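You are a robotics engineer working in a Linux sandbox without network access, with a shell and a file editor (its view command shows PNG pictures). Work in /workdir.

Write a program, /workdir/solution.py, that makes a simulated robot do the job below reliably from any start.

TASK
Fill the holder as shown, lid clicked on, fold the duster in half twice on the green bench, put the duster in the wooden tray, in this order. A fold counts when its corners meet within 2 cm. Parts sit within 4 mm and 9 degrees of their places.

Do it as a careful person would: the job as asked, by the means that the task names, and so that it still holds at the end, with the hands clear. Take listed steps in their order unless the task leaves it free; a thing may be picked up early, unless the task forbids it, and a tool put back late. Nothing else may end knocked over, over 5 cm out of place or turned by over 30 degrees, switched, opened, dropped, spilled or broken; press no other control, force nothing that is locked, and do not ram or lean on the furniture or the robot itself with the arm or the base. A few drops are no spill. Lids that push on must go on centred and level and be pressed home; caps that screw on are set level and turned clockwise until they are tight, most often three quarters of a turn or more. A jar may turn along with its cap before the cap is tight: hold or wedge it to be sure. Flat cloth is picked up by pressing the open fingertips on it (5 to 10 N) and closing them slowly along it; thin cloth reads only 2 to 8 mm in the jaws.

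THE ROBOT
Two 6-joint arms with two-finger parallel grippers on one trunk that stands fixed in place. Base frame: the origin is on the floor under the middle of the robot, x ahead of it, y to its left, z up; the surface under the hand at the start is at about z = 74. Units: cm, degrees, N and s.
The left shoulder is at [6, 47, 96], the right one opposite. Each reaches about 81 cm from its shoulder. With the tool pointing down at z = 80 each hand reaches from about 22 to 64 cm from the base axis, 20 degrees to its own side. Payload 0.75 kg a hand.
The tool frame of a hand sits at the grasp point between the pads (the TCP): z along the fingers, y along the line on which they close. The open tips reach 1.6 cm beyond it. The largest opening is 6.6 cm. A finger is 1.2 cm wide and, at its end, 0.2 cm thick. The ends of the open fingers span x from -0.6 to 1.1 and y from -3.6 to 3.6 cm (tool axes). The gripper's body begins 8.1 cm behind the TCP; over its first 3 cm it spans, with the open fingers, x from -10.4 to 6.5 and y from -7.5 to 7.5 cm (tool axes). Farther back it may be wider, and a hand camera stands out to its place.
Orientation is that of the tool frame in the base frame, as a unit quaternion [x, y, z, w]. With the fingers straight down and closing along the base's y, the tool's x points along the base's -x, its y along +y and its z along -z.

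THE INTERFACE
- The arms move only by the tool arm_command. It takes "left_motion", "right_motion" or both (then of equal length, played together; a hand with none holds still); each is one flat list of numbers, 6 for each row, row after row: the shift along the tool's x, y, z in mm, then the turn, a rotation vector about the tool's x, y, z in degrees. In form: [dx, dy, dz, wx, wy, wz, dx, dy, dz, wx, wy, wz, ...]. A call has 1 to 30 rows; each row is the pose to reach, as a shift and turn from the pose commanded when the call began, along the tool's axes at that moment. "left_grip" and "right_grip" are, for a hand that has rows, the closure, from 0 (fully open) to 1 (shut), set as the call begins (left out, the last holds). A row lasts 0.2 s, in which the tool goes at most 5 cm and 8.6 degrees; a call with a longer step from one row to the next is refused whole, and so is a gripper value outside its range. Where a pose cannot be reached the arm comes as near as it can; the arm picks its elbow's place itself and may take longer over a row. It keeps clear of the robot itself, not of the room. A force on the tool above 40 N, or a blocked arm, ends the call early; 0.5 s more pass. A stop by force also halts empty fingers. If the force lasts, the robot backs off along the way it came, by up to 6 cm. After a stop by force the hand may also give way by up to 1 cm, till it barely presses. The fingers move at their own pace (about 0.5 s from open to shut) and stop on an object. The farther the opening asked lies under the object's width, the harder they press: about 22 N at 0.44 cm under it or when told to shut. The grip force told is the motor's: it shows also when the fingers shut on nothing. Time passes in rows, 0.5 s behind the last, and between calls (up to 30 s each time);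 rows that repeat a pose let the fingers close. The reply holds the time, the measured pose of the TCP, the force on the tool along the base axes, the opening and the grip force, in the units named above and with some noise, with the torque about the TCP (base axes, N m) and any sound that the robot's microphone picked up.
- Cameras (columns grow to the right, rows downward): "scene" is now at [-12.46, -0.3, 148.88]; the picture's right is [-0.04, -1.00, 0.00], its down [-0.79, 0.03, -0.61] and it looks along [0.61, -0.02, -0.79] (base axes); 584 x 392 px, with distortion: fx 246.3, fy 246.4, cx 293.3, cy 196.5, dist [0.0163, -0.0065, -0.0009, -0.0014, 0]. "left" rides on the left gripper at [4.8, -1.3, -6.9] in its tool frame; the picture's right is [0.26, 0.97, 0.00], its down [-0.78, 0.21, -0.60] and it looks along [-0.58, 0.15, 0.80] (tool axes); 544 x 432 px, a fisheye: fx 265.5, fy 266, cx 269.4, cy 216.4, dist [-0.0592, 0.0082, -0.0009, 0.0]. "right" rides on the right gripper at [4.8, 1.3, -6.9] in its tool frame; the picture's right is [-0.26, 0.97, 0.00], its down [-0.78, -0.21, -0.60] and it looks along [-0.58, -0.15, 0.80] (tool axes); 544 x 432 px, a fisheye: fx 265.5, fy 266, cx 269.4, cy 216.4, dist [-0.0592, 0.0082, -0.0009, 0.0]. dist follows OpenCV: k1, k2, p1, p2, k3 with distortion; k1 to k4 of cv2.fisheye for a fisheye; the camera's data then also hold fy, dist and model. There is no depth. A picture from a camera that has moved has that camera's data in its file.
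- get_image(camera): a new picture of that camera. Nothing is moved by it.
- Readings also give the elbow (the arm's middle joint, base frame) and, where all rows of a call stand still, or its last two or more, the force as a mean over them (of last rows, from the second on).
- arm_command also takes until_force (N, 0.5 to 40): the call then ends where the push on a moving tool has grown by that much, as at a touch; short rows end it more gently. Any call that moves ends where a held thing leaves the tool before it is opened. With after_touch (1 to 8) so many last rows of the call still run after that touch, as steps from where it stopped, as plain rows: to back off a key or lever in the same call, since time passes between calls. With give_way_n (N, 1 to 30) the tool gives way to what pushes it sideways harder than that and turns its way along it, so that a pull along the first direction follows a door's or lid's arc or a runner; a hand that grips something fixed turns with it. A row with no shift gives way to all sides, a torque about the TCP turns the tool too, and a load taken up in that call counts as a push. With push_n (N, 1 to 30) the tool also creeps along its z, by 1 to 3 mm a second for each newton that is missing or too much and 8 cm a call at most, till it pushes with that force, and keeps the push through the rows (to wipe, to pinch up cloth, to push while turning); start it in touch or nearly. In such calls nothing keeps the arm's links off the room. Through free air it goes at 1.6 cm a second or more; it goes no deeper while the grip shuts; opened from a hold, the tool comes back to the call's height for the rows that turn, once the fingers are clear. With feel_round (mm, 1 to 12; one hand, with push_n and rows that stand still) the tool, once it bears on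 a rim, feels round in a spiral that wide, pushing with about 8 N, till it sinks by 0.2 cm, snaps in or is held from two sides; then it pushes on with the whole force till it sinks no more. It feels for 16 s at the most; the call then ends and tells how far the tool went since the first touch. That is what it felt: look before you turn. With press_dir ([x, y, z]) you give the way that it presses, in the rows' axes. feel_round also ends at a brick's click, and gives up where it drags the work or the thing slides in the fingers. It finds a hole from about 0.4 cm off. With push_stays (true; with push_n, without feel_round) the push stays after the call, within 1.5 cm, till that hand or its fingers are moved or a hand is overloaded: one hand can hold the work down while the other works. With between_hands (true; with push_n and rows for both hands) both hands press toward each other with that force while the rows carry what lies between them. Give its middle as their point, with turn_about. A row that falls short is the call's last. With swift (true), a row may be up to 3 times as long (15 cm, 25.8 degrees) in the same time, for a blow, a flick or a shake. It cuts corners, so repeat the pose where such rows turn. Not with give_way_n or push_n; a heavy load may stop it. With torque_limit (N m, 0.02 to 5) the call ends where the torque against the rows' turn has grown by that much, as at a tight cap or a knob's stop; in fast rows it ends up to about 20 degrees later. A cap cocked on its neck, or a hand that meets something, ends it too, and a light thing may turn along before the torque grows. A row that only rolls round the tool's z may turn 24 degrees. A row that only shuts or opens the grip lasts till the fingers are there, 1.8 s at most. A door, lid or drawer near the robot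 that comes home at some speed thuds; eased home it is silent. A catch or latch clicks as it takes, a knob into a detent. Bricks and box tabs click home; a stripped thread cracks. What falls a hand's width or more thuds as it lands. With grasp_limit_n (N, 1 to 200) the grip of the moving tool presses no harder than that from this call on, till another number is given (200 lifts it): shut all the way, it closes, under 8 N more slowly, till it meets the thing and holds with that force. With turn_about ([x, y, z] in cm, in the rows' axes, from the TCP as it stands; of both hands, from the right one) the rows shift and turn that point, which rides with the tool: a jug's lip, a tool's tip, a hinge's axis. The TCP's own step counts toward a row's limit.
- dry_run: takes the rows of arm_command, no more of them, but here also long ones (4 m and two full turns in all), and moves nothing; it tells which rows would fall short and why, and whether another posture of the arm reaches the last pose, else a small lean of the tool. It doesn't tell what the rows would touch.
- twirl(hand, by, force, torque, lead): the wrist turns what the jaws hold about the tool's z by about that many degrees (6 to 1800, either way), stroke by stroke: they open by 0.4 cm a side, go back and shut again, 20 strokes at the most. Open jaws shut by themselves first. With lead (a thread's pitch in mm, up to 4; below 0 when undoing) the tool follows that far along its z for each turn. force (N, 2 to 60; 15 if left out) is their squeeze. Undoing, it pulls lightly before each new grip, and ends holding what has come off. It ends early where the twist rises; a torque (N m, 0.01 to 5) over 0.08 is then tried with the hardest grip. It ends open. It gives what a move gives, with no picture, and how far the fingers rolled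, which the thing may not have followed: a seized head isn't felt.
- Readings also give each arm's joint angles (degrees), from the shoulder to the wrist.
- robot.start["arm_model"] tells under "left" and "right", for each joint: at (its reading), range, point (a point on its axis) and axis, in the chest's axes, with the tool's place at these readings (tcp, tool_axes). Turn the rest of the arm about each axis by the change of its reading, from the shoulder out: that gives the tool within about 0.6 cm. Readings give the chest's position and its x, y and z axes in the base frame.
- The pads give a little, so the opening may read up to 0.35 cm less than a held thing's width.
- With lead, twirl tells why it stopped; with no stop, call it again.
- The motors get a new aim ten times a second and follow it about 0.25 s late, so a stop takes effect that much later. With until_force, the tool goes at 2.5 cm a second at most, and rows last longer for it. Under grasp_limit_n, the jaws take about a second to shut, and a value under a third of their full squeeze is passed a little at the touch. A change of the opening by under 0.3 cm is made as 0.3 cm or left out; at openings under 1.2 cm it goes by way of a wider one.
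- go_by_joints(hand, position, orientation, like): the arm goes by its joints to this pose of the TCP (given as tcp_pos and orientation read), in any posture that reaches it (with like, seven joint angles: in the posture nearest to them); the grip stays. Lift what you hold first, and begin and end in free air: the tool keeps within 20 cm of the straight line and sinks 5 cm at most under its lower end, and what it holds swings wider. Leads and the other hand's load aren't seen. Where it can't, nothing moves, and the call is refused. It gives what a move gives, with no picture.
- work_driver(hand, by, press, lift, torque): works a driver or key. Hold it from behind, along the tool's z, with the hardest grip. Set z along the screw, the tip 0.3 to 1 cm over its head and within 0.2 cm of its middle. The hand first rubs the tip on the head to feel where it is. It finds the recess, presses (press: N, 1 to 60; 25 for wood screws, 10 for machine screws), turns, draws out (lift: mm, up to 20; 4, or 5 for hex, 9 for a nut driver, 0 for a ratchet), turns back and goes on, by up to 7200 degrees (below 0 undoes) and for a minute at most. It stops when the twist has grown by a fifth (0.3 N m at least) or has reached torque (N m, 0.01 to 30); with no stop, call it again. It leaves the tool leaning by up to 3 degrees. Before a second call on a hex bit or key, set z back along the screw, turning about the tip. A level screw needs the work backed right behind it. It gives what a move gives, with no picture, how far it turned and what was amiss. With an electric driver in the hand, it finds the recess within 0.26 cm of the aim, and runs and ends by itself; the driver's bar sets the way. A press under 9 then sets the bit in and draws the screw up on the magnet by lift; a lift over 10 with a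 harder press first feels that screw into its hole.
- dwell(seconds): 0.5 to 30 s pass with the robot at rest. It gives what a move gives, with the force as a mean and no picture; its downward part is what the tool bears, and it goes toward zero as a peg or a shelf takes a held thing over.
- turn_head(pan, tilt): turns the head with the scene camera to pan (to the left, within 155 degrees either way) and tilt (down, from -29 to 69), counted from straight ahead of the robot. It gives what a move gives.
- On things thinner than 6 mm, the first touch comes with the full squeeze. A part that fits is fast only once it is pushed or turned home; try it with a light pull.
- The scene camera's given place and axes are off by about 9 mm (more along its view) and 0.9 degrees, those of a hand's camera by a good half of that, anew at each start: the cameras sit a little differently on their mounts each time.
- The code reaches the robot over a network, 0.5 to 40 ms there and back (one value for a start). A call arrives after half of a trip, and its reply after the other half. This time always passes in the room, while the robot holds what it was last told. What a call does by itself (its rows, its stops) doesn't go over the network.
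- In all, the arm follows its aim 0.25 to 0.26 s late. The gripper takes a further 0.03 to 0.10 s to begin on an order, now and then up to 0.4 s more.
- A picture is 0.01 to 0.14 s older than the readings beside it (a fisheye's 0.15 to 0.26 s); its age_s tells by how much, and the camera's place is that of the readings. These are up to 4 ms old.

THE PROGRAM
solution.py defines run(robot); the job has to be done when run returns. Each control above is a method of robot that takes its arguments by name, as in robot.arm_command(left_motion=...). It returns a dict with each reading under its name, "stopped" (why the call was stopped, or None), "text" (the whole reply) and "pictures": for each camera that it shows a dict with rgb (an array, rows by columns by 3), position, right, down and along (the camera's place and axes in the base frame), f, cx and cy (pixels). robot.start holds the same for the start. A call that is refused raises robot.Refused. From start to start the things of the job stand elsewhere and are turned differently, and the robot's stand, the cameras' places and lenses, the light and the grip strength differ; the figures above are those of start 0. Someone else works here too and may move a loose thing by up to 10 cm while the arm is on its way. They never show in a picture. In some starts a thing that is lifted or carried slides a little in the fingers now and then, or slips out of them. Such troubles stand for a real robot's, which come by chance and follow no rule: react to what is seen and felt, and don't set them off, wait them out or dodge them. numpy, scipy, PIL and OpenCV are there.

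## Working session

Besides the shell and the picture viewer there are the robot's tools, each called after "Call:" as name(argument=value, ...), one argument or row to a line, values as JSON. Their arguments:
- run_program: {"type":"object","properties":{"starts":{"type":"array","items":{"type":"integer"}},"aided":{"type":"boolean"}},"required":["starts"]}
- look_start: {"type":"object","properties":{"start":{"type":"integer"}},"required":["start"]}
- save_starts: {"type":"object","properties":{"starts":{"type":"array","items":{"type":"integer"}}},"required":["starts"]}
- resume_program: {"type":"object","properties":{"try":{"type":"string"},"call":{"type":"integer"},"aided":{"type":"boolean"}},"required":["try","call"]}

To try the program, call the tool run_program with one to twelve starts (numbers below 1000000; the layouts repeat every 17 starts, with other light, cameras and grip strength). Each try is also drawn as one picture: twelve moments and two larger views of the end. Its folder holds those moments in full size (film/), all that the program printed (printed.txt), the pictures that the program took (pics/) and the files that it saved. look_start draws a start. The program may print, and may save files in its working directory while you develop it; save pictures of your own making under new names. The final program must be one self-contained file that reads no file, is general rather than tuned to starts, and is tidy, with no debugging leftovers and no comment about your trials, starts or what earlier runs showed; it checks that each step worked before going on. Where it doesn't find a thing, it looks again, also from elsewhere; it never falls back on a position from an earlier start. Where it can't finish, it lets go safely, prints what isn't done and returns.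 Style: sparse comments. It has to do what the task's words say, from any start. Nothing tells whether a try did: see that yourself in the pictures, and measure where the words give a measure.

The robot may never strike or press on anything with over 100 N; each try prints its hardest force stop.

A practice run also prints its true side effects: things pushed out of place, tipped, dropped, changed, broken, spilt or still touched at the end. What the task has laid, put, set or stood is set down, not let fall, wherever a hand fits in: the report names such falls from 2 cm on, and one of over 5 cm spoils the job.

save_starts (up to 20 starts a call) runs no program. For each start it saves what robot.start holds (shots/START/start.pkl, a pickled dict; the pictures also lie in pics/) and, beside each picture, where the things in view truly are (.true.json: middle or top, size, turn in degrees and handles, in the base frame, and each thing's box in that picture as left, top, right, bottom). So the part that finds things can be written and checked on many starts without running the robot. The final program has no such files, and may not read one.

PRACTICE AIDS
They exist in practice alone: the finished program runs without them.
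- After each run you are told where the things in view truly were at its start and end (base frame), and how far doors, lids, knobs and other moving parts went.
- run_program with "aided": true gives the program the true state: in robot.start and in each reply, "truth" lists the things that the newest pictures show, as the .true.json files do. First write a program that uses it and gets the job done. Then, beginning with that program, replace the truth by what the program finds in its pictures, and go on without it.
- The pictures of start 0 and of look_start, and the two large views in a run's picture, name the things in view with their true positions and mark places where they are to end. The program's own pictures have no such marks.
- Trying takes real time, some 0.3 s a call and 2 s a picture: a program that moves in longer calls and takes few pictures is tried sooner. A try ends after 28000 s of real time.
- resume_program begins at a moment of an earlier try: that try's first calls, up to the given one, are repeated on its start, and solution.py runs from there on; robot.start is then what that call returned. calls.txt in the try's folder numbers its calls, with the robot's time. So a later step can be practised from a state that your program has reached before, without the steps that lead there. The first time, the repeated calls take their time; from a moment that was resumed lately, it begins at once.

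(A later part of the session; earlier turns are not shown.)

```bash
cd /workdir && cat src/vision.py
```

```text
# ---------------------------------------------------------------- pictures

# Ranges of log(red/green), log(green/blue) and log(green), each counted from the bench's own colour.
COLOURS = {
    "green": ((-0.2, 0.07), (-0.12, 0.12), (-0.8, 0.5)),
    "yellow": ((0.12, 0.5), (0.27, 3.0), (-0.3, 2.0)),
    "red": ((0.4, 3.0), (-0.25, 0.08), (-2.0, 0.6)),
    "walnut": ((0.22, 0.5), (-0.08, 0.1), (-0.65, 0.2)),
    "umber": ((0.2, 0.6), (-0.1, 0.22), (-3.0, -0.6)),
    "amber": ((0.45, 1.0), (0.22, 1.5), (-1.3, 0.2)),
    "cream": ((0.11, 0.32), (-0.03, 0.26), (-0.4, 2.0)),
    "straw": ((0.18, 0.4), (0.2, 0.48), (-0.6, 2.0)),
    "beech": ((0.3, 0.56), (0.1, 0.32), (-1.1, 0.7)),
    "black": ((0.0, 0.26), (-0.22, 0.12), (-3.0, -0.85)),
    "grey": ((0.04, 0.2), (-0.26, -0.08), (-1.3, 0.3)),
    "paper": ((0.06, 0.32), (-0.3, -0.03), (0.25, 2.0)),
}

# The finger on the +y side with the jaws shut: corners of its sections, from the tip to the carriage.
FINGER = [((-0.19, 0.78), (0.0, 0.23), TIP), ((-1.45, 1.5), (0.33, 1.85), -1.8), ((-2.15, 1.9), (0.52, 2.55), -3.75),
          ((-2.5, 2.75), (0.6, 2.7), -4.7), ((-2.6, 2.9), (0.6, 2.7), -5.3), ((-2.1, 2.2), (0.6, 2.7), -6.6)]
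FINGER_LINES = [((-0.19, -0.01, TIP), (-1.8, 0.43, -2.8), (0, 1, 0)),
                ((0.77, 0.23, TIP), (1.68, 2.11, -2.8), (-0.5, -1, 0)),
                ((-0.15, -0.01, TIP), (0.8, -0.01, TIP), (0, 0, -1))]


def sample(image, pixels, how=cv2.INTER_LINEAR):
    flat = np.asarray(pixels, np.float32).reshape(-1, 2)
    grid = np.zeros((len(flat) // 512 + 1, 512, 2), np.float32)
    grid.reshape(-1, 2)[:len(flat)] = flat
    values = cv2.remap(image, grid, None, how).reshape(-1, *image.shape[2:])
    return values[:len(flat)].reshape(pixels.shape[:-1] + image.shape[2:])


class View:
    """One picture, with its lens, its colours and the pixels that the hand leaves free."""

    def __init__(self, picture, arm=None):
        self.lens = picture
        self.told = self.pose = camera_pose(picture)
        self.arm = arm
        rgb = np.ascontiguousarray(picture["rgb"], np.uint8)
        lab = cv2.cvtColor(rgb.astype(np.float32) / 255, cv2.COLOR_RGB2LAB)
        self.lab = cv2.GaussianBlur(lab * np.float32([1.5, 1.5, 1.5]), (0, 0), 0.6)
        logs = np.log(cv2.GaussianBlur(rgb.astype(np.float32), (0, 0), 0.7) + 12)
        self.tones = np.dstack([logs[..., 0] - logs[..., 1], logs[..., 1] - logs[..., 2], logs[..., 1]])
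        self.maps = {}
        self.lit = np.ones(rgb.shape[:2], np.uint8)
        if arm:
            self.width, self.q = arm.width, arm.q
            rows, columns = np.indices(self.lit.shape)
            radius = np.hypot(columns - picture["cx"], rows - picture["cy"])
            rim = np.percentile(radius[rgb.max(2) > 45], 99.5)
            self.lit = (radius < rim).astype(np.uint8)
        self.free = self.lit
        self.refresh()
        self.tones -= self.bench_tone()

    def refresh(self):
        if not self.arm:
            return
        self.tool = self.arm.forward(self.q + self.arm.offsets)
        self.pose = self.tool @ self.arm.eye
        hidden = np.zeros_like(self.lit)
        for side in (-1, 1):
            rings = [np.array([[x, side * (y + self.width / 2), z] for x in xs for y in ys]) for xs, ys, z in FINGER]
            for a, b in zip(rings, rings[1:]):
                for s in np.arange(4) / 4:
                    piece = np.r_[a + s * (b - a), a + (s + 0.25) * (b - a)]
                    cv2.fillConvexPoly(hidden, cv2.convexHull(self.project(self.tool(piece)).astype(np.int32)), 1)
        self.free = self.lit & (1 - cv2.dilate(hidden, np.ones((7, 7), np.uint8)))

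    def bench_tone(self):
        spots = np.mgrid[25:95:0.7, -65:65:0.7, BENCH:BENCH + 1].reshape(3, -1).T
        pixels = self.project(spots)
        tones = sample(self.tones, pixels[self.sees(pixels)])
        if len(tones) < 50:
            tones = self.tones[self.free > 0]
        unlike = tones[:, 0] + np.maximum(0, np.abs(tones[:, 1] - 0.17) - 0.15) + np.maximum(0, 4.2 - tones[:, 2])
        tone = np.median(tones[unlike <= np.percentile(unlike, 12)], 0)
        for _ in range(4):
            near = (np.abs(tones - tone) < (0.07, 0.07, 0.5)).all(1)
            tone = np.median(tones[near], 0) if near.any() else tone
        return tone

    def project(self, points):
        x, y, z = np.moveaxis((points - self.pose.p) @ self.pose.R, -1, 0)
        k = self.lens["dist"]
        if self.lens["model"] == "fisheye":
            radius = np.hypot(x, y) + 1e-9
            angle = np.minimum(np.arctan2(radius, z), 1.8)
            a2 = angle * angle
            gain = angle * (1 + a2 * (k[0] + a2 * (k[1] + a2 * (k[2] + a2 * k[3])))) / radius
            x, y = x * gain, y * gain
        else:
            z = np.maximum(z, 0.5 * np.hypot(x, y))
            x, y = x / z, y / z
            r2 = x * x + y * y
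            gain = 1 + r2 * (k[0] + r2 * k[1])
            x, y = (x * gain + 2 * k[2] * x * y + k[3] * (r2 + 2 * x * x),
                    y * gain + 2 * k[3] * x * y + k[2] * (r2 + 2 * y * y))
        return np.stack([x * self.lens["f"] + self.lens["cx"], y * self.lens["fy"] + self.lens["cy"]], -1)

    def on_plane(self, points, z):
        """Where the lines of sight through the points meet the level z."""
        rays = points - self.pose.p
        return self.pose.p + rays * (z - self.pose.p[2]) / rays[..., 2:]

    def sees(self, pixels):
        return sample(self.free, pixels, cv2.INTER_NEAREST) > 0

    def likeness(self, colours):
        """How well each pixel fits one of the colours named, from 0 to 1."""
        if colours not in self.maps:
            fits = []
            for name in colours.split():
                low, high = np.float32(COLOURS[name]).T
                beyond = np.maximum(0, np.maximum(low - self.tones, self.tones - high)) / np.float32([0.045, 0.05, 0.15])
                fits.append(np.exp(-(beyond ** 2).sum(2)))
            self.maps[colours] = np.max(fits, 0)
        return self.maps[colours]


# ---------------------------------------------------------------- shapes

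class Body:
    """A rigid thing. Its surface is given as points, its edges as points with the face beside them."""

    symmetry = halo = last_seen = None
    channels = (1.0, 1.0, 1.0)

    def __init__(self, name):
        self.name = name
        self.pose = None
        self.skin_rows, self.edge_rows, self.colours = [], [], []

    def colour_index(self, colours):
        if colours not in self.colours:
            self.colours.append(colours)
        return self.colours.index(colours)

    def add_skin(self, points, normals, colours):
        index = np.full(len(points), self.colour_index(colours))
        self.skin_rows.append(np.c_[points, np.broadcast_to(normals, points.shape), index])

    def add_edge(self, points, tangents, inward, normals, colours):
        vectors = [np.broadcast_to(v, points.shape) for v in (tangents, inward, normals)]
        self.edge_rows.append(np.column_stack([points, *vectors, np.full(len(points), self.colour_index(colours))]))

    def add_border(self, corners, normal, colours, spacing, sign=1):
        """Straight edges round a face, or with sign -1 round a hole in it."""
        corners = np.array(corners, float)
        for a, b in zip(corners, np.roll(corners, -1, 0)):
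            n = max(2, int(np.linalg.norm(b - a) / spacing))
            inward = unit(np.cross(normal, b - a))
            inward *= sign * np.sign(inward @ (corners.mean(0) - a))
            self.add_edge(a + np.outer((np.arange(n) + 1) / (n + 1), b - a), unit(b - a), inward, normal, colours)

    def add_block(self, half_x, half_y, height, top, sides, spacing):
        foot = np.array([[half_x, half_y, 0], [-half_x, half_y, 0], [-half_x, -half_y, 0], [half_x, -half_y, 0]])
        self.add_border(foot + height * UP, UP, top, spacing)
        for a, b in zip(foot, np.roll(foot, -1, 0)) if sides else ():
            self.add_border([a, b, b + height * UP, a + height * UP], unit(a + b), sides, spacing)

    def finish(self):
        self.skin, self.edges = np.vstack(self.skin_rows), np.vstack(self.edge_rows)

    def contour(self, eye):
        """The edges seen from eye, in the body's own frame."""
        facing = (unit(eye - self.edges[:, :3]) * self.edges[:, 9:12]).sum(1)
        return self.edges[facing > 0.12]

    def surround(self, R, rays):
        """Points just outside the outline, where the bench is expected to show."""
        if self.halo is not None:
            return self.halo @ R.T
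        axis = R[:, 2]
        across = unit(np.cross(axis, rays))[:, None]
        ahead = unit(np.cross(rays, across[:, 0]))[:, None]
        levels = np.linspace(0, self.height, 5)[:, None] * axis
        wide = 1.2 * self.radius + 0.5
        long = wide * np.abs(rays @ axis)[:, None, None] + 0.5
        return np.concatenate([levels + wide * across, levels - wide * across,
                               levels[-1] + long * ahead, levels[0] - long * ahead], 1)

    def depth_outside(self, points):
        """Roughly how far points in the body's own frame lie outside it."""
        across = np.abs(points[..., :2]) - self.half
        along = np.abs(points[..., 2] - self.height / 2) - self.height / 2
        beyond = np.concatenate([across, along[..., None]], -1)
        return np.linalg.norm(np.maximum(beyond, 0), axis=-1) + np.minimum(beyond.max(-1), 0)

    def solid(self):
        """Points all through the body."""
        r = self.radius
        points = np.mgrid[-r:r:7j, -r:r:7j, 0:self.height:9j].reshape(3, -1).T
        return points[self.depth_outside(points) < 0.25]

    def hides(self, points, eye):
        rays = points[:, None] + unit(eye - points)[:, None] * (0.2 + 16 * np.linspace(0, 1, 36)[:, None] ** 1.6)
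        return (self.depth_outside(self.pose.inverse()(rays)) < -0.04).any(1)


def ring(n):
    angles = (np.arange(n) + 0.5) * 2 * np.pi / n
    out = np.c_[np.cos(angles), np.sin(angles), np.zeros(n)]
    return out, np.cross(UP, out)


class Turned(Body):
    """A round thing, from its profile: rows of radius, height and the colours up to the next row."""

    def __init__(self, name, profile):
        super().__init__(name)
        self.radii, self.levels = np.array([row[:2] for row in profile], float).T
        self.radius, self.height = self.radii.max(), self.levels.max()
        self.bands = []
        for i, (r0, z0, colours) in enumerate(profile[:-1]):
            if not colours:
                continue
            r1, z1 = profile[i + 1][:2]
            length = np.hypot(r1 - r0, z1 - z0)
            dr, dz = (r1 - r0) / length, (z1 - z0) / length
            self.bands.append((r0, z0, dr, dz, length, self.colour_index(colours)))
            for r, z, sign, neighbour in ((r0, z0, 1, profile[i - 1]), (r1, z1, -1, profile[i + 1])):
                if r > 0 and neighbour[2] != colours:
                    out, along = ring(int(12 + 14 * r))
                    self.add_edge(r * out + z * UP, along, sign * (dr * out + dz * UP), dz * out - dr * UP, colours)
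            n = int(np.ceil(length / 1.0))
            for s in (np.arange(n) + 0.5) * length / n:
                out = ring(int(4 + 4 * (r0 + s * dr)))[0]
                self.add_skin((r0 + s * dr) * out + (z0 + s * dz) * UP, dz * out - dr * UP, colours)
        self.finish()

    def contour(self, eye):
        rows = [super().contour(eye)]
        for r0, z0, dr, dz, length, index in self.bands:
            cosine = (r0 + dr * (eye[2] - z0) / (dz + 1e-9)) / np.hypot(*eye[:2])
            if abs(cosine) > 0.92 or length < 0.6:
                continue
            s = np.arange(0.2, length - 0.1, 0.3)[:, None]
            for angle in np.arctan2(eye[1], eye[0]) + np.array([-1, 1]) * np.arccos(cosine):
                out = np.array([np.cos(angle), np.sin(angle), 0])
                normal, along = dz * out - dr * UP, dr * out + dz * UP
                rest = np.tile(np.r_[along, -normal, normal, index], (len(s), 1))
                rows.append(np.c_[r0 * out + z0 * UP + s * along, rest])
        return np.vstack(rows)

    def depth_outside(self, points):
        z = points[..., 2]
        across = np.hypot(points[..., 0], points[..., 1]) - np.interp(z, self.levels[:-1], self.radii[:-1])
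        along = np.abs(z - self.height / 2) - self.height / 2
        return np.hypot(np.maximum(across, 0), np.maximum(along, 0)) + np.minimum(np.maximum(across, along), 0)


class Eased(Body):
    """A square block with rounded edges, given by their centre lines; only its outline is sharp enough to fit."""

    symmetry = 90

    def add_rounds(self, points, tangent, faces, colours):
        for yaw in range(0, 360, 90):
            R = turn([0, 0, yaw])
            self.add_edge(np.array(points) @ R.T, R @ tangent, R @ faces[0], R @ faces[1], colours)

    def contour(self, eye):
        rows = self.edges
        ray = unit(eye - rows[:, :3])
        outline = (ray * rows[:, 6:9]).sum(1) * (ray * rows[:, 9:12]).sum(1) < 0
        rows, out = rows[outline], unit(np.cross(rows[:, 3:6], ray))[outline]
        out *= np.sign((out * (rows[:, 6:9] + rows[:, 9:12])).sum(1))[:, None]
        points = rows[:, :3] - self.depth_outside(rows[:, :3])[:, None] * out
        return np.c_[points, rows[:, 3:6], -out, out, rows[:, 12]]


class Stick(Eased):
    half, radius, height = (0.8, 0.8), 0.8, 6.2

    def __init__(self, name, colours):
        super().__init__(name)
        self.add_rounds([[0.62, 0.62, z] for z in np.arange(0.4, 5.9, 0.25)], UP, (AHEAD, LEFT), colours)
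        for z, face in ((0.18, -UP), (6.02, UP)):
            self.add_rounds([[0.62, y, z] for y in np.linspace(-0.5, 0.5, 7)], LEFT, (AHEAD, face), colours)
        side = np.array([[0.8, y, z] for y in (-0.35, 0.35) for z in np.arange(0.6, 6, 1.0)])
        for yaw in range(0, 360, 90):
            self.add_skin(side @ turn([0, 0, yaw]).T, turn([0, 0, yaw]) @ AHEAD, colours)
        self.add_skin(0.45 * ring(4)[0] + self.height * UP, UP, colours)
        self.finish()


class Holder(Body):
    """The block's +y end has the tin's socket; its +x side is the far one in the leaflet."""

    symmetry, half, height = 360, (4.0, 11.5), 2.38
    sockets = {"tin": (0, 7.6, 2.7), "bottle": (0, 0.8, 1.9), "brush": (0, -4.6, 1.5),
               "pale stick": (-2.1, -9.4, 0.9), "dark stick": (2.1, -9.4, 0.9)}

    def __init__(self):
        super().__init__("holder")
        self.add_block(*self.half, self.height, "walnut", None, 0.4)
        top = np.mgrid[-3.3:3.4:1.1, -10.8:10.9:1.2, self.height:self.height + 1].reshape(3, -1).T
        for name, (x, y, r) in self.sockets.items():
            centre = np.array([x, y, self.height])
            if "stick" in name:
                self.add_border(centre + r * 2 ** 0.5 * ring(4)[0], UP, "walnut", 0.25, -1)
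            else:
                out, along = ring(int(12 + 14 * r))
                self.add_edge(centre + r * out, along, out, UP, "walnut")
            self.add_skin(centre + 0.5 * r * ring(10)[0], UP, "umber walnut" if r > 2 else "umber")
            top = top[np.linalg.norm(top - centre, axis=1) > r + 0.4]
        self.add_skin(top, UP, "walnut")
        self.finish()
        self.halo = halo(4.9, 12.4, self.height)


class Tray(Eased):
    half, height, floor = (12.5, 12.5), 3.0, 0.5
    channels = (0.0, 1.3, 0.0)

    def __init__(self):
        super().__init__("tray")
        for x, z, face in ((12.22, 2.7, UP), (11.93, 0.54, -UP)):
            self.add_rounds([[x, y, z] for y in np.linspace(-10.5, 10.5, 31)], LEFT, (AHEAD, face), "beech walnut umber")
        self.add_skin(np.mgrid[-11.5:11.6:2.3, -11.5:11.6:2.3, 2.5:3].reshape(3, -1).T, UP, "beech umber walnut")
        self.finish()
        self.halo = halo(14.0, 14.0, 1.5)


class Leaflet(Body):
    """An A3 card that leans back; its frame lies in the middle of its foot."""

    slope, height = np.array([0.451, 0.0, 0.892]), 26.6

    def __init__(self):
        super().__init__("leaflet")
        normal, side = np.array([-0.892, 0.0, 0.451]), np.array([0.0, 1.0, 0.0])
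        corners = [21 * side, -21 * side, 29.7 * self.slope - 21 * side, 29.7 * self.slope + 21 * side]
        self.add_border(corners, normal, "paper", 1.0)
        self.add_skin(np.array([s * self.slope + y * side for s in (1, 2, 9, 16, 28) for y in range(-20, 21, 2)]), normal, "paper")
        self.finish()
        self.halo = np.array([[-1.5, y, 0] for y in range(-20, 21, 2)] + [[x, y, 0] for x in range(0, 12) for y in (-23, 23)])

    def depth_outside(self, points):
        x, y, z = np.moveaxis(points, -1, 0)
        return np.max([0.451 * z - 0.892 * x, np.abs(y) - 21, z - self.height], 0)


def halo(half_x, half_y, z):
    """Points just outside a block, where the bench is expected to show."""
    xs, ys = np.arange(-half_x, half_x, 1.0), np.arange(-half_y, half_y, 1.0)
    return np.array([[s * x, s * half_y, z] for x in xs for s in (-1, 1)] + [[s * half_x, s * y, z] for y in ys for s in (-1, 1)])


class Fingers(Body):
    """The outline of both fingers, in the tool frame."""

    def __init__(self, width):
        super().__init__("fingers")
        for side in (-1, 1):
            for a, b, inward in FINGER_LINES:
                a, b = (np.array([x, side * (y + width / 2), z]) for x, y, z in (a, b))
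                n = int(5 * np.linalg.norm(b - a))
                points = a + np.outer((np.arange(n) + 1) / (n + 1), b - a)
                self.add_edge(points, unit(b - a), np.multiply(inward, (1, side, 1)), UP, "black grey")
        self.edges = np.vstack(self.edge_rows)

    def contour(self, eye):
        return self.edges


def make_parts():
    return [
        Turned("tin", [(2.6, 0, None), (2.6, 1.27, "red beech"), (2.6, 2.9, None), (2.6, 4.05, None),
                       (2.35, 4.2, "yellow"), (0, 4.2, None)]),
        Turned("lid", [(2.85, -0.05, "red"), (2.85, 1.04, None), (2.75, 1.2, "red walnut"), (0, 1.2, None)]),
        Turned("bottle", [(1.8, 0.15, "umber black amber"), (1.8, 1.95, "cream"), (1.8, 5.22, "amber"),
                          (1.8, 6.0, "amber"), (0.85, 7.5, None), (1.02, 7.8, "black"), (1.02, 9.35, None),
                          (1.0, 9.4, "grey black"), (0, 9.4, None)]),
        Turned("brush", [(1.38, 0.2, "beech umber"), (1.4, 2.35, "beech umber"), (0.84, 5.05, "beech umber"),
                         (1.11, 6.58, None), (1.11, 8.22, "cream straw"), (1.39, 11.2, "cream"), (0, 11.2, None)]),
        Stick("dark stick", "umber walnut"),
        Stick("pale stick", "straw cream"),
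    ]


# ---------------------------------------------------------------- finding and fitting

def appearance(body, R, places, views, others=()):
    """For each place: how well the body shows there, turned by R (1 at best), and how much of it is in view."""
    points, normals, index = body.skin[:, :3] @ R.T, body.skin[:, 3:6] @ R.T, body.skin[:, 6]
    gains, weights = np.zeros(len(places)), np.zeros(len(places))
    for view in views:
        free = view.free & (1 - covered(view, others))
        ray = unit(view.pose.p - places - points.mean(0))
        facing = np.maximum(ray @ normals.T - 0.1, 0)
        pixels = view.project(places[:, None] + points)
        weight = facing * sample(free, pixels, cv2.INTER_NEAREST) / (facing.sum(1)[:, None] + 1e-6)
        fit = np.zeros(weight.shape)
        for i, colours in enumerate(body.colours):
            fit[:, index == i] = sample(view.likeness(colours), pixels[:, index == i])
        share = weight.sum(1)
        pixels = view.project(places[:, None] + body.surround(R, ray))
        around = sample(free, pixels, cv2.INTER_NEAREST)
        clutter = (around * (1 - sample(view.likeness("green"), pixels))).sum(1)
        gains += (weight * (2 * fit - 1)).sum(1) - 0.7 * share * (clutter + 0.5) / (around.sum(1) + 1)
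        weights += share
    return gains / (weights + 0.15 * len(views) ** 0.5), weights


def covered(view, bodies):
    mask = np.zeros_like(view.free)
    for body in bodies:
        points = body.pose(np.r_[body.skin[:, :3], body.edges[:, :3]])
        cv2.fillConvexPoly(mask, cv2.convexHull(view.project(points).astype(np.int32)), 1)
    return mask


def search(body, views, xs, ys, turns, z=BENCH, others=()):
    """The best score and pose of the body on a grid of places, for any of the rotations given."""
    places = np.array([[x, y, z] for x in xs for y in ys])
    best = (-np.inf, None)
    for R in turns:
        scores = appearance(body, R, places, views, others)[0]
        if scores.max() > best[0]:
            best = (scores.max(), Pose(places[scores.argmax()], R))
    return best


def spun(body, pose, yaw):
    """The pose turned about the upright through the body's middle."""
    middle = body.height / 2 * UP
    R = turn([0, 0, yaw]) @ pose.R
    return Pose(pose(middle) - R @ middle, R)


def search_near(body, views, pose, reach, step, yaws=(0,), others=()):
    offsets = np.arange(-reach, reach + step / 2, step)
    found = [search(body, views, p.p[0] + offsets, p.p[1] + offsets, [p.R], p.p[2], others)
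             for p in (spun(body, pose, yaw) for yaw in yaws)]
    return max(found, key=lambda pair: pair[0])


def best_fit(fits):
    return max(fits, key=lambda fit: fit.merit)


def match_edges(body, pose, view, reach, others):
    """Pairs the body's visible edge points with the picture's edges within reach pixels."""
    rows = body.contour(pose.inverse()(view.pose.p))
    points = pose(rows[:, :3])
    pixels = view.project(points)
    own = isinstance(body, Fingers)
    keep = sample(view.lit if own else view.free, pixels, cv2.INTER_NEAREST) > 0
    for other in others:
        keep[keep] = ~other.hides(points[keep], view.pose.p)
    if isinstance(body, Turned):
        before, body.pose = body.pose, pose
        keep[keep] = ~body.hides(points[keep], view.pose.p)
        body.pose = before
    rows, points, pixels = rows[keep], points[keep], pixels[keep]
    along = unit(view.project(points + 0.01 * rows[:, 3:6] @ pose.R.T) - pixels)
    across = np.c_[-along[:, 1], along[:, 0]]
    across *= np.sign((across * (view.project(points + 0.01 * rows[:, 6:9] @ pose.R.T) - pixels)).sum(1))[:, None]
    steps = np.arange(-reach - 1.0, reach + 1.1, 0.5)
    track = pixels[:, None] + across[:, None] * steps[:, None]
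    profile = sum(sample(view.lab, track + k * along[:, None]) for k in (-1.2, 0, 1.2)) / 3
    slope = np.linalg.norm((profile[:, 2:] - profile[:, :-2]) * body.channels, axis=2)
    steps, track = steps[1:-1], track[:, 1:-1]
    fit = np.zeros(slope.shape)
    for i, colours in enumerate(body.colours):
        mine = rows[:, 12] == i
        fit[mine] = sample(view.likeness(colours), track[mine] + 2 * across[mine, None])
    peak = np.zeros(slope.shape, bool)
    peak[:, 1:-1] = (slope[:, 1:-1] >= slope[:, :-2]) & (slope[:, 1:-1] > slope[:, 2:])
    peak &= sample(view.lit if own else view.free, track, cv2.INTER_NEAREST) > 0
    merit = peak * (slope > 3) * np.sqrt(slope) * (0.25 + fit) * np.exp(-0.5 * (steps / reach) ** 2)
    n, i = np.arange(len(rows)), np.clip(merit.argmax(1), 1, len(steps) - 2)
    a, b, c = slope[n, i - 1], slope[n, i], slope[n, i + 1]
    found = merit[n, i] > 0
    offset = steps[i] + 0.25 * (a - c) / np.minimum(a - 2 * b + c, -1e-6)
    weight = np.minimum(b / 10, 1) * (0.3 + 0.7 * fit[n, i])
    return rows[found, :3], (pixels + across * offset[:, None])[found], across[found], weight[found], len(rows)


class Fit:
    """A body's pose fitted to the edges in views; spread is how far it may stray (cm and degrees)."""

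    def __init__(self, body, views, guess, spread, reaches=(6, 4, 2.5, 2), others=(), pivot=(0, 0, 0), start=None):
        stiffness = np.diag(1 / np.square(spread))
        pose = start or guess
        nearest = min(np.linalg.norm(pose(body.edges[:, :3].mean(0)) - view.pose.p) for view in views)
        zoom = 1.0 if isinstance(body, Fingers) else np.clip(14 / nearest, 1.0, 1.6)
        for reach in zoom * np.array(reaches):
            matches = [match_edges(body, pose, view, reach, others) for view in views]
            for _ in range(4):
                J, misses, weights = self.equations(pose, pivot, views, matches)
                scale = max(0.5, reach / 4)
                weights = weights / (1 + (misses / scale) ** 2) / (2.5 * scale) ** 2
                self.information = J.T @ (J * weights[:, None])
                strayed = np.r_[pose(pivot) - guess(pivot), turn_of(pose.R @ guess.R.T)]
                x = -np.linalg.solve(self.information + stiffness, J.T @ (weights * misses) + stiffness @ strayed)
                R = turn(x[3:]) @ pose.R
                pose = Pose(pose(pivot) + x[:3] - R @ pivot, R)
        self.pose = pose
        self.expected = sum(match[4] for match in matches)
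        self.support = (np.abs(misses) < zoom).sum() / max(self.expected, 25)
        self.merit = (1 / (1 + (2 * misses / zoom) ** 2)).sum() / max(self.expected, 25)
        self.doubt = np.sqrt(np.diag(np.linalg.inv(self.information + stiffness)))

    @staticmethod
    def equations(pose, pivot, views, matches):
        blocks = []
        for view, (local, pixels, across, weight, _) in zip(views, matches):
            points = pose(local)
            now = view.project(points)
            slope = np.column_stack([((view.project(points + 1e-3 * e) - now) * across).sum(1) / 1e-3 for e in np.eye(3)])
            spin = np.radians(np.cross(points - pose(pivot), slope))
            blocks.append(np.c_[slope, spin, ((now - pixels) * across).sum(1), weight])
        table = np.vstack(blocks)
        return table[:, :6], table[:, 6], table[:, 7]
```

```bash
cd /workdir && cat src/cell.py src/survey.py
```

```text
# ---------------------------------------------------------------- the bench and what stands on it

HEADROOM = 89.5


def lattice(xs, ys, zs, spacing=1.1):
    axes = [np.linspace(low, high, 1 + int(np.ceil((high - low) / spacing))) for low, high in (xs, ys)]
    return np.array(np.meshgrid(*axes, zs)).reshape(3, -1).T


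def hand_points(width):
    """Points over the gripper, its camera and the wrist, in the tool frame."""
    levels = [row[2] for row in FINGER][::-1]
    xs, ys = (np.array([row[i] for row in FINGER])[::-1] for i in (0, 1))
    finger = np.array([[x, y + width / 2, z] for z in np.arange(TIP, -6.6, -0.68)
                       for x in np.linspace(*(np.interp(z, levels, column) for column in xs.T), 4)
                       for y in (np.interp(z, levels, column) for column in ys.T)])
    rail, lens = lattice((-1.8, 1.9), (-7.7, 7.7), [-7.1, -9.9]), lattice((4, 6.5), (-3, 3), [-6.6])
    bracket, box = lattice((-3.6, -2.5), (-2.6, 2.6), [-8.1]), lattice((-10.8, -5), (-2.7, 2.7), [-9.3])
    return np.vstack([finger, finger * (1, -1, 1), rail, lens, bracket, box, lattice((-11.5, 4), (-3, 3), [-12, -18], 3)])


def lying(part, spot, yaw):
    """The part on its side over spot, its top toward yaw."""
    R = turn([0, 0, yaw]) @ turn([0, 90, 0])
    return Pose(spot + part.radius * UP - part.height / 2 * R[:, 2], R)


def is_lying(pose):
    return pose.R[2, 2] < 0.7


class Cell:
    """What the robot knows of the bench, and the moves that keep clear of it."""

    def __init__(self, robot):
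        self.robot = robot
        self.rig = Rig(robot)
        self.holder, self.tray, self.leaflet = Holder(), Tray(), Leaflet()
        self.parts = make_parts()
        self.seated = []
        self.survey = None

    def bodies(self, *without):
        return [body for body in (self.holder, self.tray, self.leaflet, *self.parts)
                if body.pose is not None and body not in without]

    def look(self, arm=None):
        camera = arm.side if arm else "scene"
        view = View(self.robot.get_image(camera=camera)["pictures"][camera], arm)
        if self.survey and not arm:
            view.pose = self.survey.head_pose(view)
        return view

    def clearance(self, poses, points, *without):
        spots = np.concatenate([pose(points) for pose in poses])
        gaps = [body.depth_outside(body.pose.inverse()(spots)).min() for body in self.bodies(*without)]
        trunk = np.maximum(spots[:, 0] - 19, spots[:, 2] - BENCH - 10).min()
        return min([trunk] + gaps)

    def leg(self, arm, q, goal, points, load, floor):
        """A joint path from q up, across and down, at the lowest height over floor that clears everything."""
        start = arm.forward(q + arm.offsets)
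        for height in np.arange(max(floor, min(start.p[2], goal.p[2])), 108, 1.0):
            up, over = (pose.at_height(max(height, pose.p[2])) for pose in (start, goal))
            first, last = arm.posture(up, q) if height > start.p[2] else q, arm.posture(over)
            if first is None or last is None:
                continue
            poses = [arm.forward(first + (last - first) * s + arm.offsets) for s in np.linspace(0, 1, 33)]
            far, spin = 32 * np.max([a.gap(b) for a, b in zip(poses, poses[1:])], 0)
            n = int(np.ceil(max(far / 3.5, spin / 6.5, np.abs(last - first).max() / 6, 1)))
            low = min(pose(points)[:, 2].min() for pose in poses)
            if low > max(BENCH + 1.2, floor - 3.5) and self.clearance(poses, points, load) > 1.3:
                rise = arm.joint_path(line(start, up), q) if height > start.p[2] + 0.3 else []
                fall = arm.joint_path(line(over, goal), last) if height > goal.p[2] + 0.3 else []
                return rise + [first + (last - first) * i / n for i in range(n + 1)] + fall

    def route(self, arm, goal, load, floor):
        """The direct way to goal, else one by a place nearer to the shoulder, where the arm can rise higher."""
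        points = hand_points(arm.width)
        if load:
            points = np.r_[points, load.held(load.solid())]
        path = self.leg(arm, arm.q, goal, points, load, floor)
        for end, yaw in [(end, yaw) for yaw in (0, 35, -35, 70, -70) for end in (goal, arm.pose)]:
            if path:
                return path
            via = end.shifted(11 * turn([0, 0, yaw]) @ unit((arm.shoulder - end.p) * (1, 1, 0)))
            if arm.posture(via) is not None and self.clearance(line(via.at_height(100), via, 1.5), points, load) > 1.3:
                first = self.leg(arm, arm.q, via, points, load, floor)
                second = first and self.leg(arm, first[-1], goal, points, load, floor)
                path = second and first + second
        raise Trouble(f"the {arm.side} hand has no clear way to {goal.p.round(1)}")

    def travel(self, arm, goal, load=None, floor=HEADROOM, **options):
        return self.rig.play({arm: self.route(arm, goal, load, floor)}, **options)

    def vantage(self, arm, spot, yaw=0.0, lean=0.0):
        """Moves to the nearest free pose to the one given, and takes a picture there."""
        back = unit((arm.shoulder - spot) * (1, 1, 0))
        for retreat in (0, 2, -2, 4, -4, 6, -6, 9, -9, 12, 16, 20):
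            pose = Pose(spot + retreat * back, downward(yaw, lean))
            if arm.posture(pose) is not None and self.clearance([pose], hand_points(OPEN)) > 2.5:
                self.travel(arm, pose)
                break
        return self.look(arm)

    def park(self, *arms):
        for arm in arms:
            self.travel(arm, Pose([30, 1.1 * arm.shoulder[1], 102], downward()))

    # ------------------------------------------------------------ first looks

    def find_fixture(self, body, view, xs, ys, yaws):
        others = self.bodies(body)
        score, pose = search(body, [view], xs, ys, [turn([0, 0, yaw]) for yaw in yaws], others=others)
        pose = search_near(body, [view], pose, 1.5, 0.5, range(-6, 7, 2), others)[1]
        fits = [Fit(body, [view], pose, [2, 2, 1.5, 1, 1, 5], reaches) for reaches in ((8, 6, 4, 3, 2, 1.5), (4, 3, 2, 1.5))]
        fit = max(fits, key=lambda fit: fit.support)
        print(body.name, round(score, 2), round(fit.support, 2), fit.pose.p)
        if score > 0.1 and fit.support > 0.5:
            body.pose = standing(*view.on_plane(fit.pose.p, BENCH)[:2], heading(fit.pose.R[:, 0]))

    def take_stock(self):
        rig = self.rig
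        unsure = [arm for arm in rig.arms if not find_eye(View(self.robot.start["pictures"][arm.side], arm))]
        self.park(*rig.arms)
        for arm in unsure:
            find_eye(self.look(arm))
        self.survey = Survey(rig.arms)
        for pan, tilt in ((0, 48), (15, 42), (-15, 55)):
            rig.call("turn_head", pan=pan, tilt=tilt)
            view = self.look()
            if self.holder.pose is None:
                self.find_fixture(self.holder, view, np.arange(30, 76), np.arange(-5, 66), range(-40, 41, 10))
            if self.tray.pose is None:
                self.find_fixture(self.tray, view, np.arange(28, 76, 1.5), np.arange(-72, 10, 1.5), range(-45, 45, 9))
            if self.leaflet.pose is None:
                self.find_fixture(self.leaflet, view, np.arange(45, 105, 1.5), np.arange(-10, 70, 2), range(-36, 37, 6))
            for landmark in self.bodies(self.leaflet):
                self.survey.sight(view, landmark)
            if self.holder.pose and self.tray.pose:
                return view
        raise Trouble("the holder or the tray is not to be seen")

    def calibrate(self, arm, own, other):
        """Learns the arm's errors from looks at its own landmark and at the other arm's."""
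        views, seen = [], 0
        for landmark, stations in (own, other):
            for x, y, z, yaw, lean in stations:
                views.append(self.vantage(arm, landmark.pose.p + (x, y, z), yaw, lean))
                if self.survey.sight(views[-1], landmark, rough=seen < 3):
                    seen += 1
                    self.survey.solve()
            if seen < 3:
                raise Trouble(f"the {arm.side} hand's camera can't make out the {landmark.name}")
        print(arm.side, seen, arm.offsets, self.survey.sizes.round(1))
        for view in views:
            view.refresh()
        return views

    # ------------------------------------------------------------ loose parts

    def refine(self, part, views, guess, settled=True):
        """How well the views bear out the part near guess, and its pose there (None if they don't)."""
        others = self.bodies(part, self.leaflet)
        fallen = is_lying(guess)
        spread = [0.5, 0.5, 0.2, 0.4, 0.4, 4 if fallen or part.symmetry else 0.01]
        if fallen and not settled:
            spread[2:5] = 0.6, 6, 6
        yaws = (-8, -4, 0, 4, 8) if fallen and not settled else (0,)
        score, pose = search_near(part, views, guess, 0.6, 0.15, yaws, [o for o in others if o in self.parts])
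        yaws = range(-45, 45, 15) if part.symmetry and not (fallen or settled) else (0,)
        starts = [guess] + [spun(part, pose, yaw) for yaw in yaws]
        fit = best_fit(Fit(part, views, start, spread, (5, 3, 2, 2), others, part.height / 2 * UP) for start in starts)
        print("  refine", part.name, score, fit.support, fit.expected, fit.pose.p, fit.pose.R[:, 2] if fallen else heading(fit.pose.R[:, 0]))
        return score + fit.support, fit.pose if score > 0 and fit.support > 0.4 and score + fit.support > 0.8 else None

    def locate(self, part, views):
        """Looks for the part on the bench and on the holder, standing or else lying."""
        part.pose, holder = None, self.holder
        x, y, _ = holder.pose.p
        spots = lattice((max(20, x - 40), x + 20), (y - 38, y + 34), [BENCH], 0.7)
        spots[holder.depth_outside(holder.pose.inverse()(spots + UP)) < 0, 2] += holder.height
        others = self.bodies(holder, self.leaflet)
        for other in others:
            spots = spots[other.depth_outside(other.pose.inverse()(spots + 0.6 * UP)) > 0.6 * part.radius]
        scores = appearance(part, np.eye(3), spots, views)[0]
        found = [self.refine(part, views, Pose(spots[scores.argmax()]), False)]
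        if found[0][0] < 1.25 and part.height > part.radius:
            green = np.mean([sample(view.likeness("green"), view.project(spots + part.radius * UP)) for view in views], 0)
            guesses = []
            for pose in (lying(part, 0, yaw) for yaw in range(0, 360, 12)):
                feet = spots[green < 0.6] + pose.p
                scores = appearance(part, pose.R, feet, views, others)[0]
                guesses.append((-scores.max(), Pose(feet[scores.argmax()], pose.R)))
            found += [self.refine(part, views, guess, False) for _, guess in sorted(guesses, key=lambda pair: pair[0])[:3]]
        pose = max(found, key=lambda pair: pair[0] * bool(pair[1]))[1]
        if pose and part.symmetry and is_lying(pose) and part.last_seen is not None:
            # A stick's ends look alike; its foot is the one nearer to where it stood.
            pose = min(pose, spun(part, pose, 180), key=lambda p: np.linalg.norm(p.p - part.last_seen))
        if pose:
            part.pose, part.last_seen = pose, pose.p

    def missing(self, parts, view):
        """Those of the parts that ought to show in the view, but don't."""
        gone = []
        for part in parts:
            others = [other for other in self.bodies(part) if other in self.parts]
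            share = appearance(part, part.pose.R, part.pose.p[None], [view], others)[1][0]
            score = search_near(part, [view], part.pose, 0.6, 0.3, others=others)[0]
            print("    review", part.name, share, score) if share > 0.3 and score < 0.3 else None
            if share > 0.4 and score < 0.0:
                gone.append(part)
        return gone


# ---------------------------------------------------------------- calibration

def find_eye(view):
    """Sets where the hand camera really sits, from the outline of the open fingers."""
    arm, fingers = view.arm, Fingers(view.width)
    tool = view.pose @ arm.mount.inverse()
    fits = [Fit(fingers, [view], tool.shifted(tool.R @ (x, y, z)), [0.6] * 3 + [0.3] * 3, (25, 15, 8, 4, 2, 2), pivot=arm.mount.p)
            for x in (-0.6, 0.6) for y in (-0.3, 0.3) for z in (-0.9, 0, 0.9)]
    best = max(fits, key=lambda fit: fit.support)
    best = Fit(fingers, [view], tool, [0.5] * 3 + [0.3] * 3, (2, 2), pivot=arm.mount.p, start=best.pose)
    if best.support > 0.6:
        arm.eye = best.pose.inverse() @ view.pose
    view.refresh()
    return best.support > 0.6


class Sighting:
    """A landmark's pose as one view shows it, with the weight that this deserves."""

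    def __init__(self, view, body, fit):
        self.view, self.body = view, body
        self.axes = view.pose.R
        self.camera = fit.pose.inverse() @ view.pose
        self.seen = fit.pose
        play = np.square([0.12] * 3 + [0.15] * 3 if view.arm else [0.03] * 6)
        self.whiten = np.linalg.cholesky(np.linalg.inv(np.linalg.inv(fit.information + 1e-3 * np.eye(6)) + np.diag(play))).T

    def misfit(self, camera, landmark):
        shown, told = self.seen @ self.camera, self.seen @ landmark.inverse() @ camera
        return self.whiten @ np.r_[told.p - shown.p, turn_of(told.R @ shown.R.T)]


class Survey:
    """Finds the joint offsets and camera errors that make all sightings of the landmarks agree."""

    def __init__(self, arms):
        self.arms = arms
        self.sightings = []
        self.eyes = {arm: arm.eye for arm in arms}
        self.x = np.zeros(12 * len(arms) + 6)
        self.spread = np.r_[np.tile([3, 1.5, 1.5, 4, 2, 4] + [0.1] * 3 + [0.2] * 3, len(arms)), [1.0] * 3 + [0.8] * 3]

    def head_pose(self, view, x=None):
        x = self.x if x is None else x
        return view.told @ Pose().nudged(x[-6:])

    def sight(self, view, body, others=(), rough=False):
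        """Adds a sighting of a landmark; with rough, the view may be off by several degrees."""
        guesses = [body.pose]
        if rough:
            found = search_near(body, [view], body.pose, 6, 1.0, range(-12, 13, 4), others)[1]
            guesses = [search_near(body, [view], found, 1, 0.33, (-2, 0, 2), others)[1]]
        spread = [1.5] * 3 + [4.0] * 3 if view.arm else [1.0] * 6
        fits = [Fit(body, [view], guess, spread, reaches, others, guess.inverse()(view.pose.p))
                for guess in guesses for reaches in ((12, 8, 6, 4, 2.5, 2), (5, 4, 3, 2.5, 2))]
        fit = max(fits, key=lambda fit: fit.support)
        if fit.support < 0.55 or fit.expected < 60:
            return None
        self.sightings.append(Sighting(view, body, fit))
        return fit

    def solve(self):
        bodies = list({sighting.body.name: sighting.body for sighting in self.sightings}.values())
        count = len(self.x)

        def unpack(x):
            hands = {arm: (x[12 * i:12 * i + 6], self.eyes[arm].nudged(x[12 * i + 6:12 * i + 12]))
                     for i, arm in enumerate(self.arms)}
            return hands, {body: standing(*row) for body, row in zip(bodies, x[count:].reshape(-1, 3))}

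        def misfits(x):
            hands, places = unpack(x)
            rows = [x[:count] / self.spread]
            for sighting in self.sightings:
                view = sighting.view
                if view.arm:
                    offsets, eye = hands[view.arm]
                    camera = view.arm.forward(view.q + offsets) @ eye
                else:
                    camera = self.head_pose(view, x[:count])
                rows.append(sighting.misfit(camera, places[sighting.body]))
            return np.concatenate(rows)

        x = np.r_[self.x, np.ravel([[*body.pose.p[:2], heading(body.pose.R[:, 0])] for body in bodies])]
        for scale in (30, 8, 3, 3):
            now = misfits(x)
            J = np.array([(misfits(x + 1e-3 * e) - now) / 1e-3 for e in np.eye(len(x))]).T
            step = np.zeros(len(x))
            for _ in range(6):
                self.sizes = np.linalg.norm((now + J @ step)[count:].reshape(-1, 6), axis=1)
                weights = np.r_[np.ones(count), np.repeat(1 / (1 + (self.sizes / scale) ** 2), 6)]
                step = -np.linalg.solve(J.T @ (J * weights[:, None]), J.T @ (weights * now))
            x = x + step
        self.x = x[:count]
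        hands, places = unpack(x)
        for arm in self.arms:
            arm.offsets, arm.eye = hands[arm]
        for body in bodies:
            body.pose = places[body]
```

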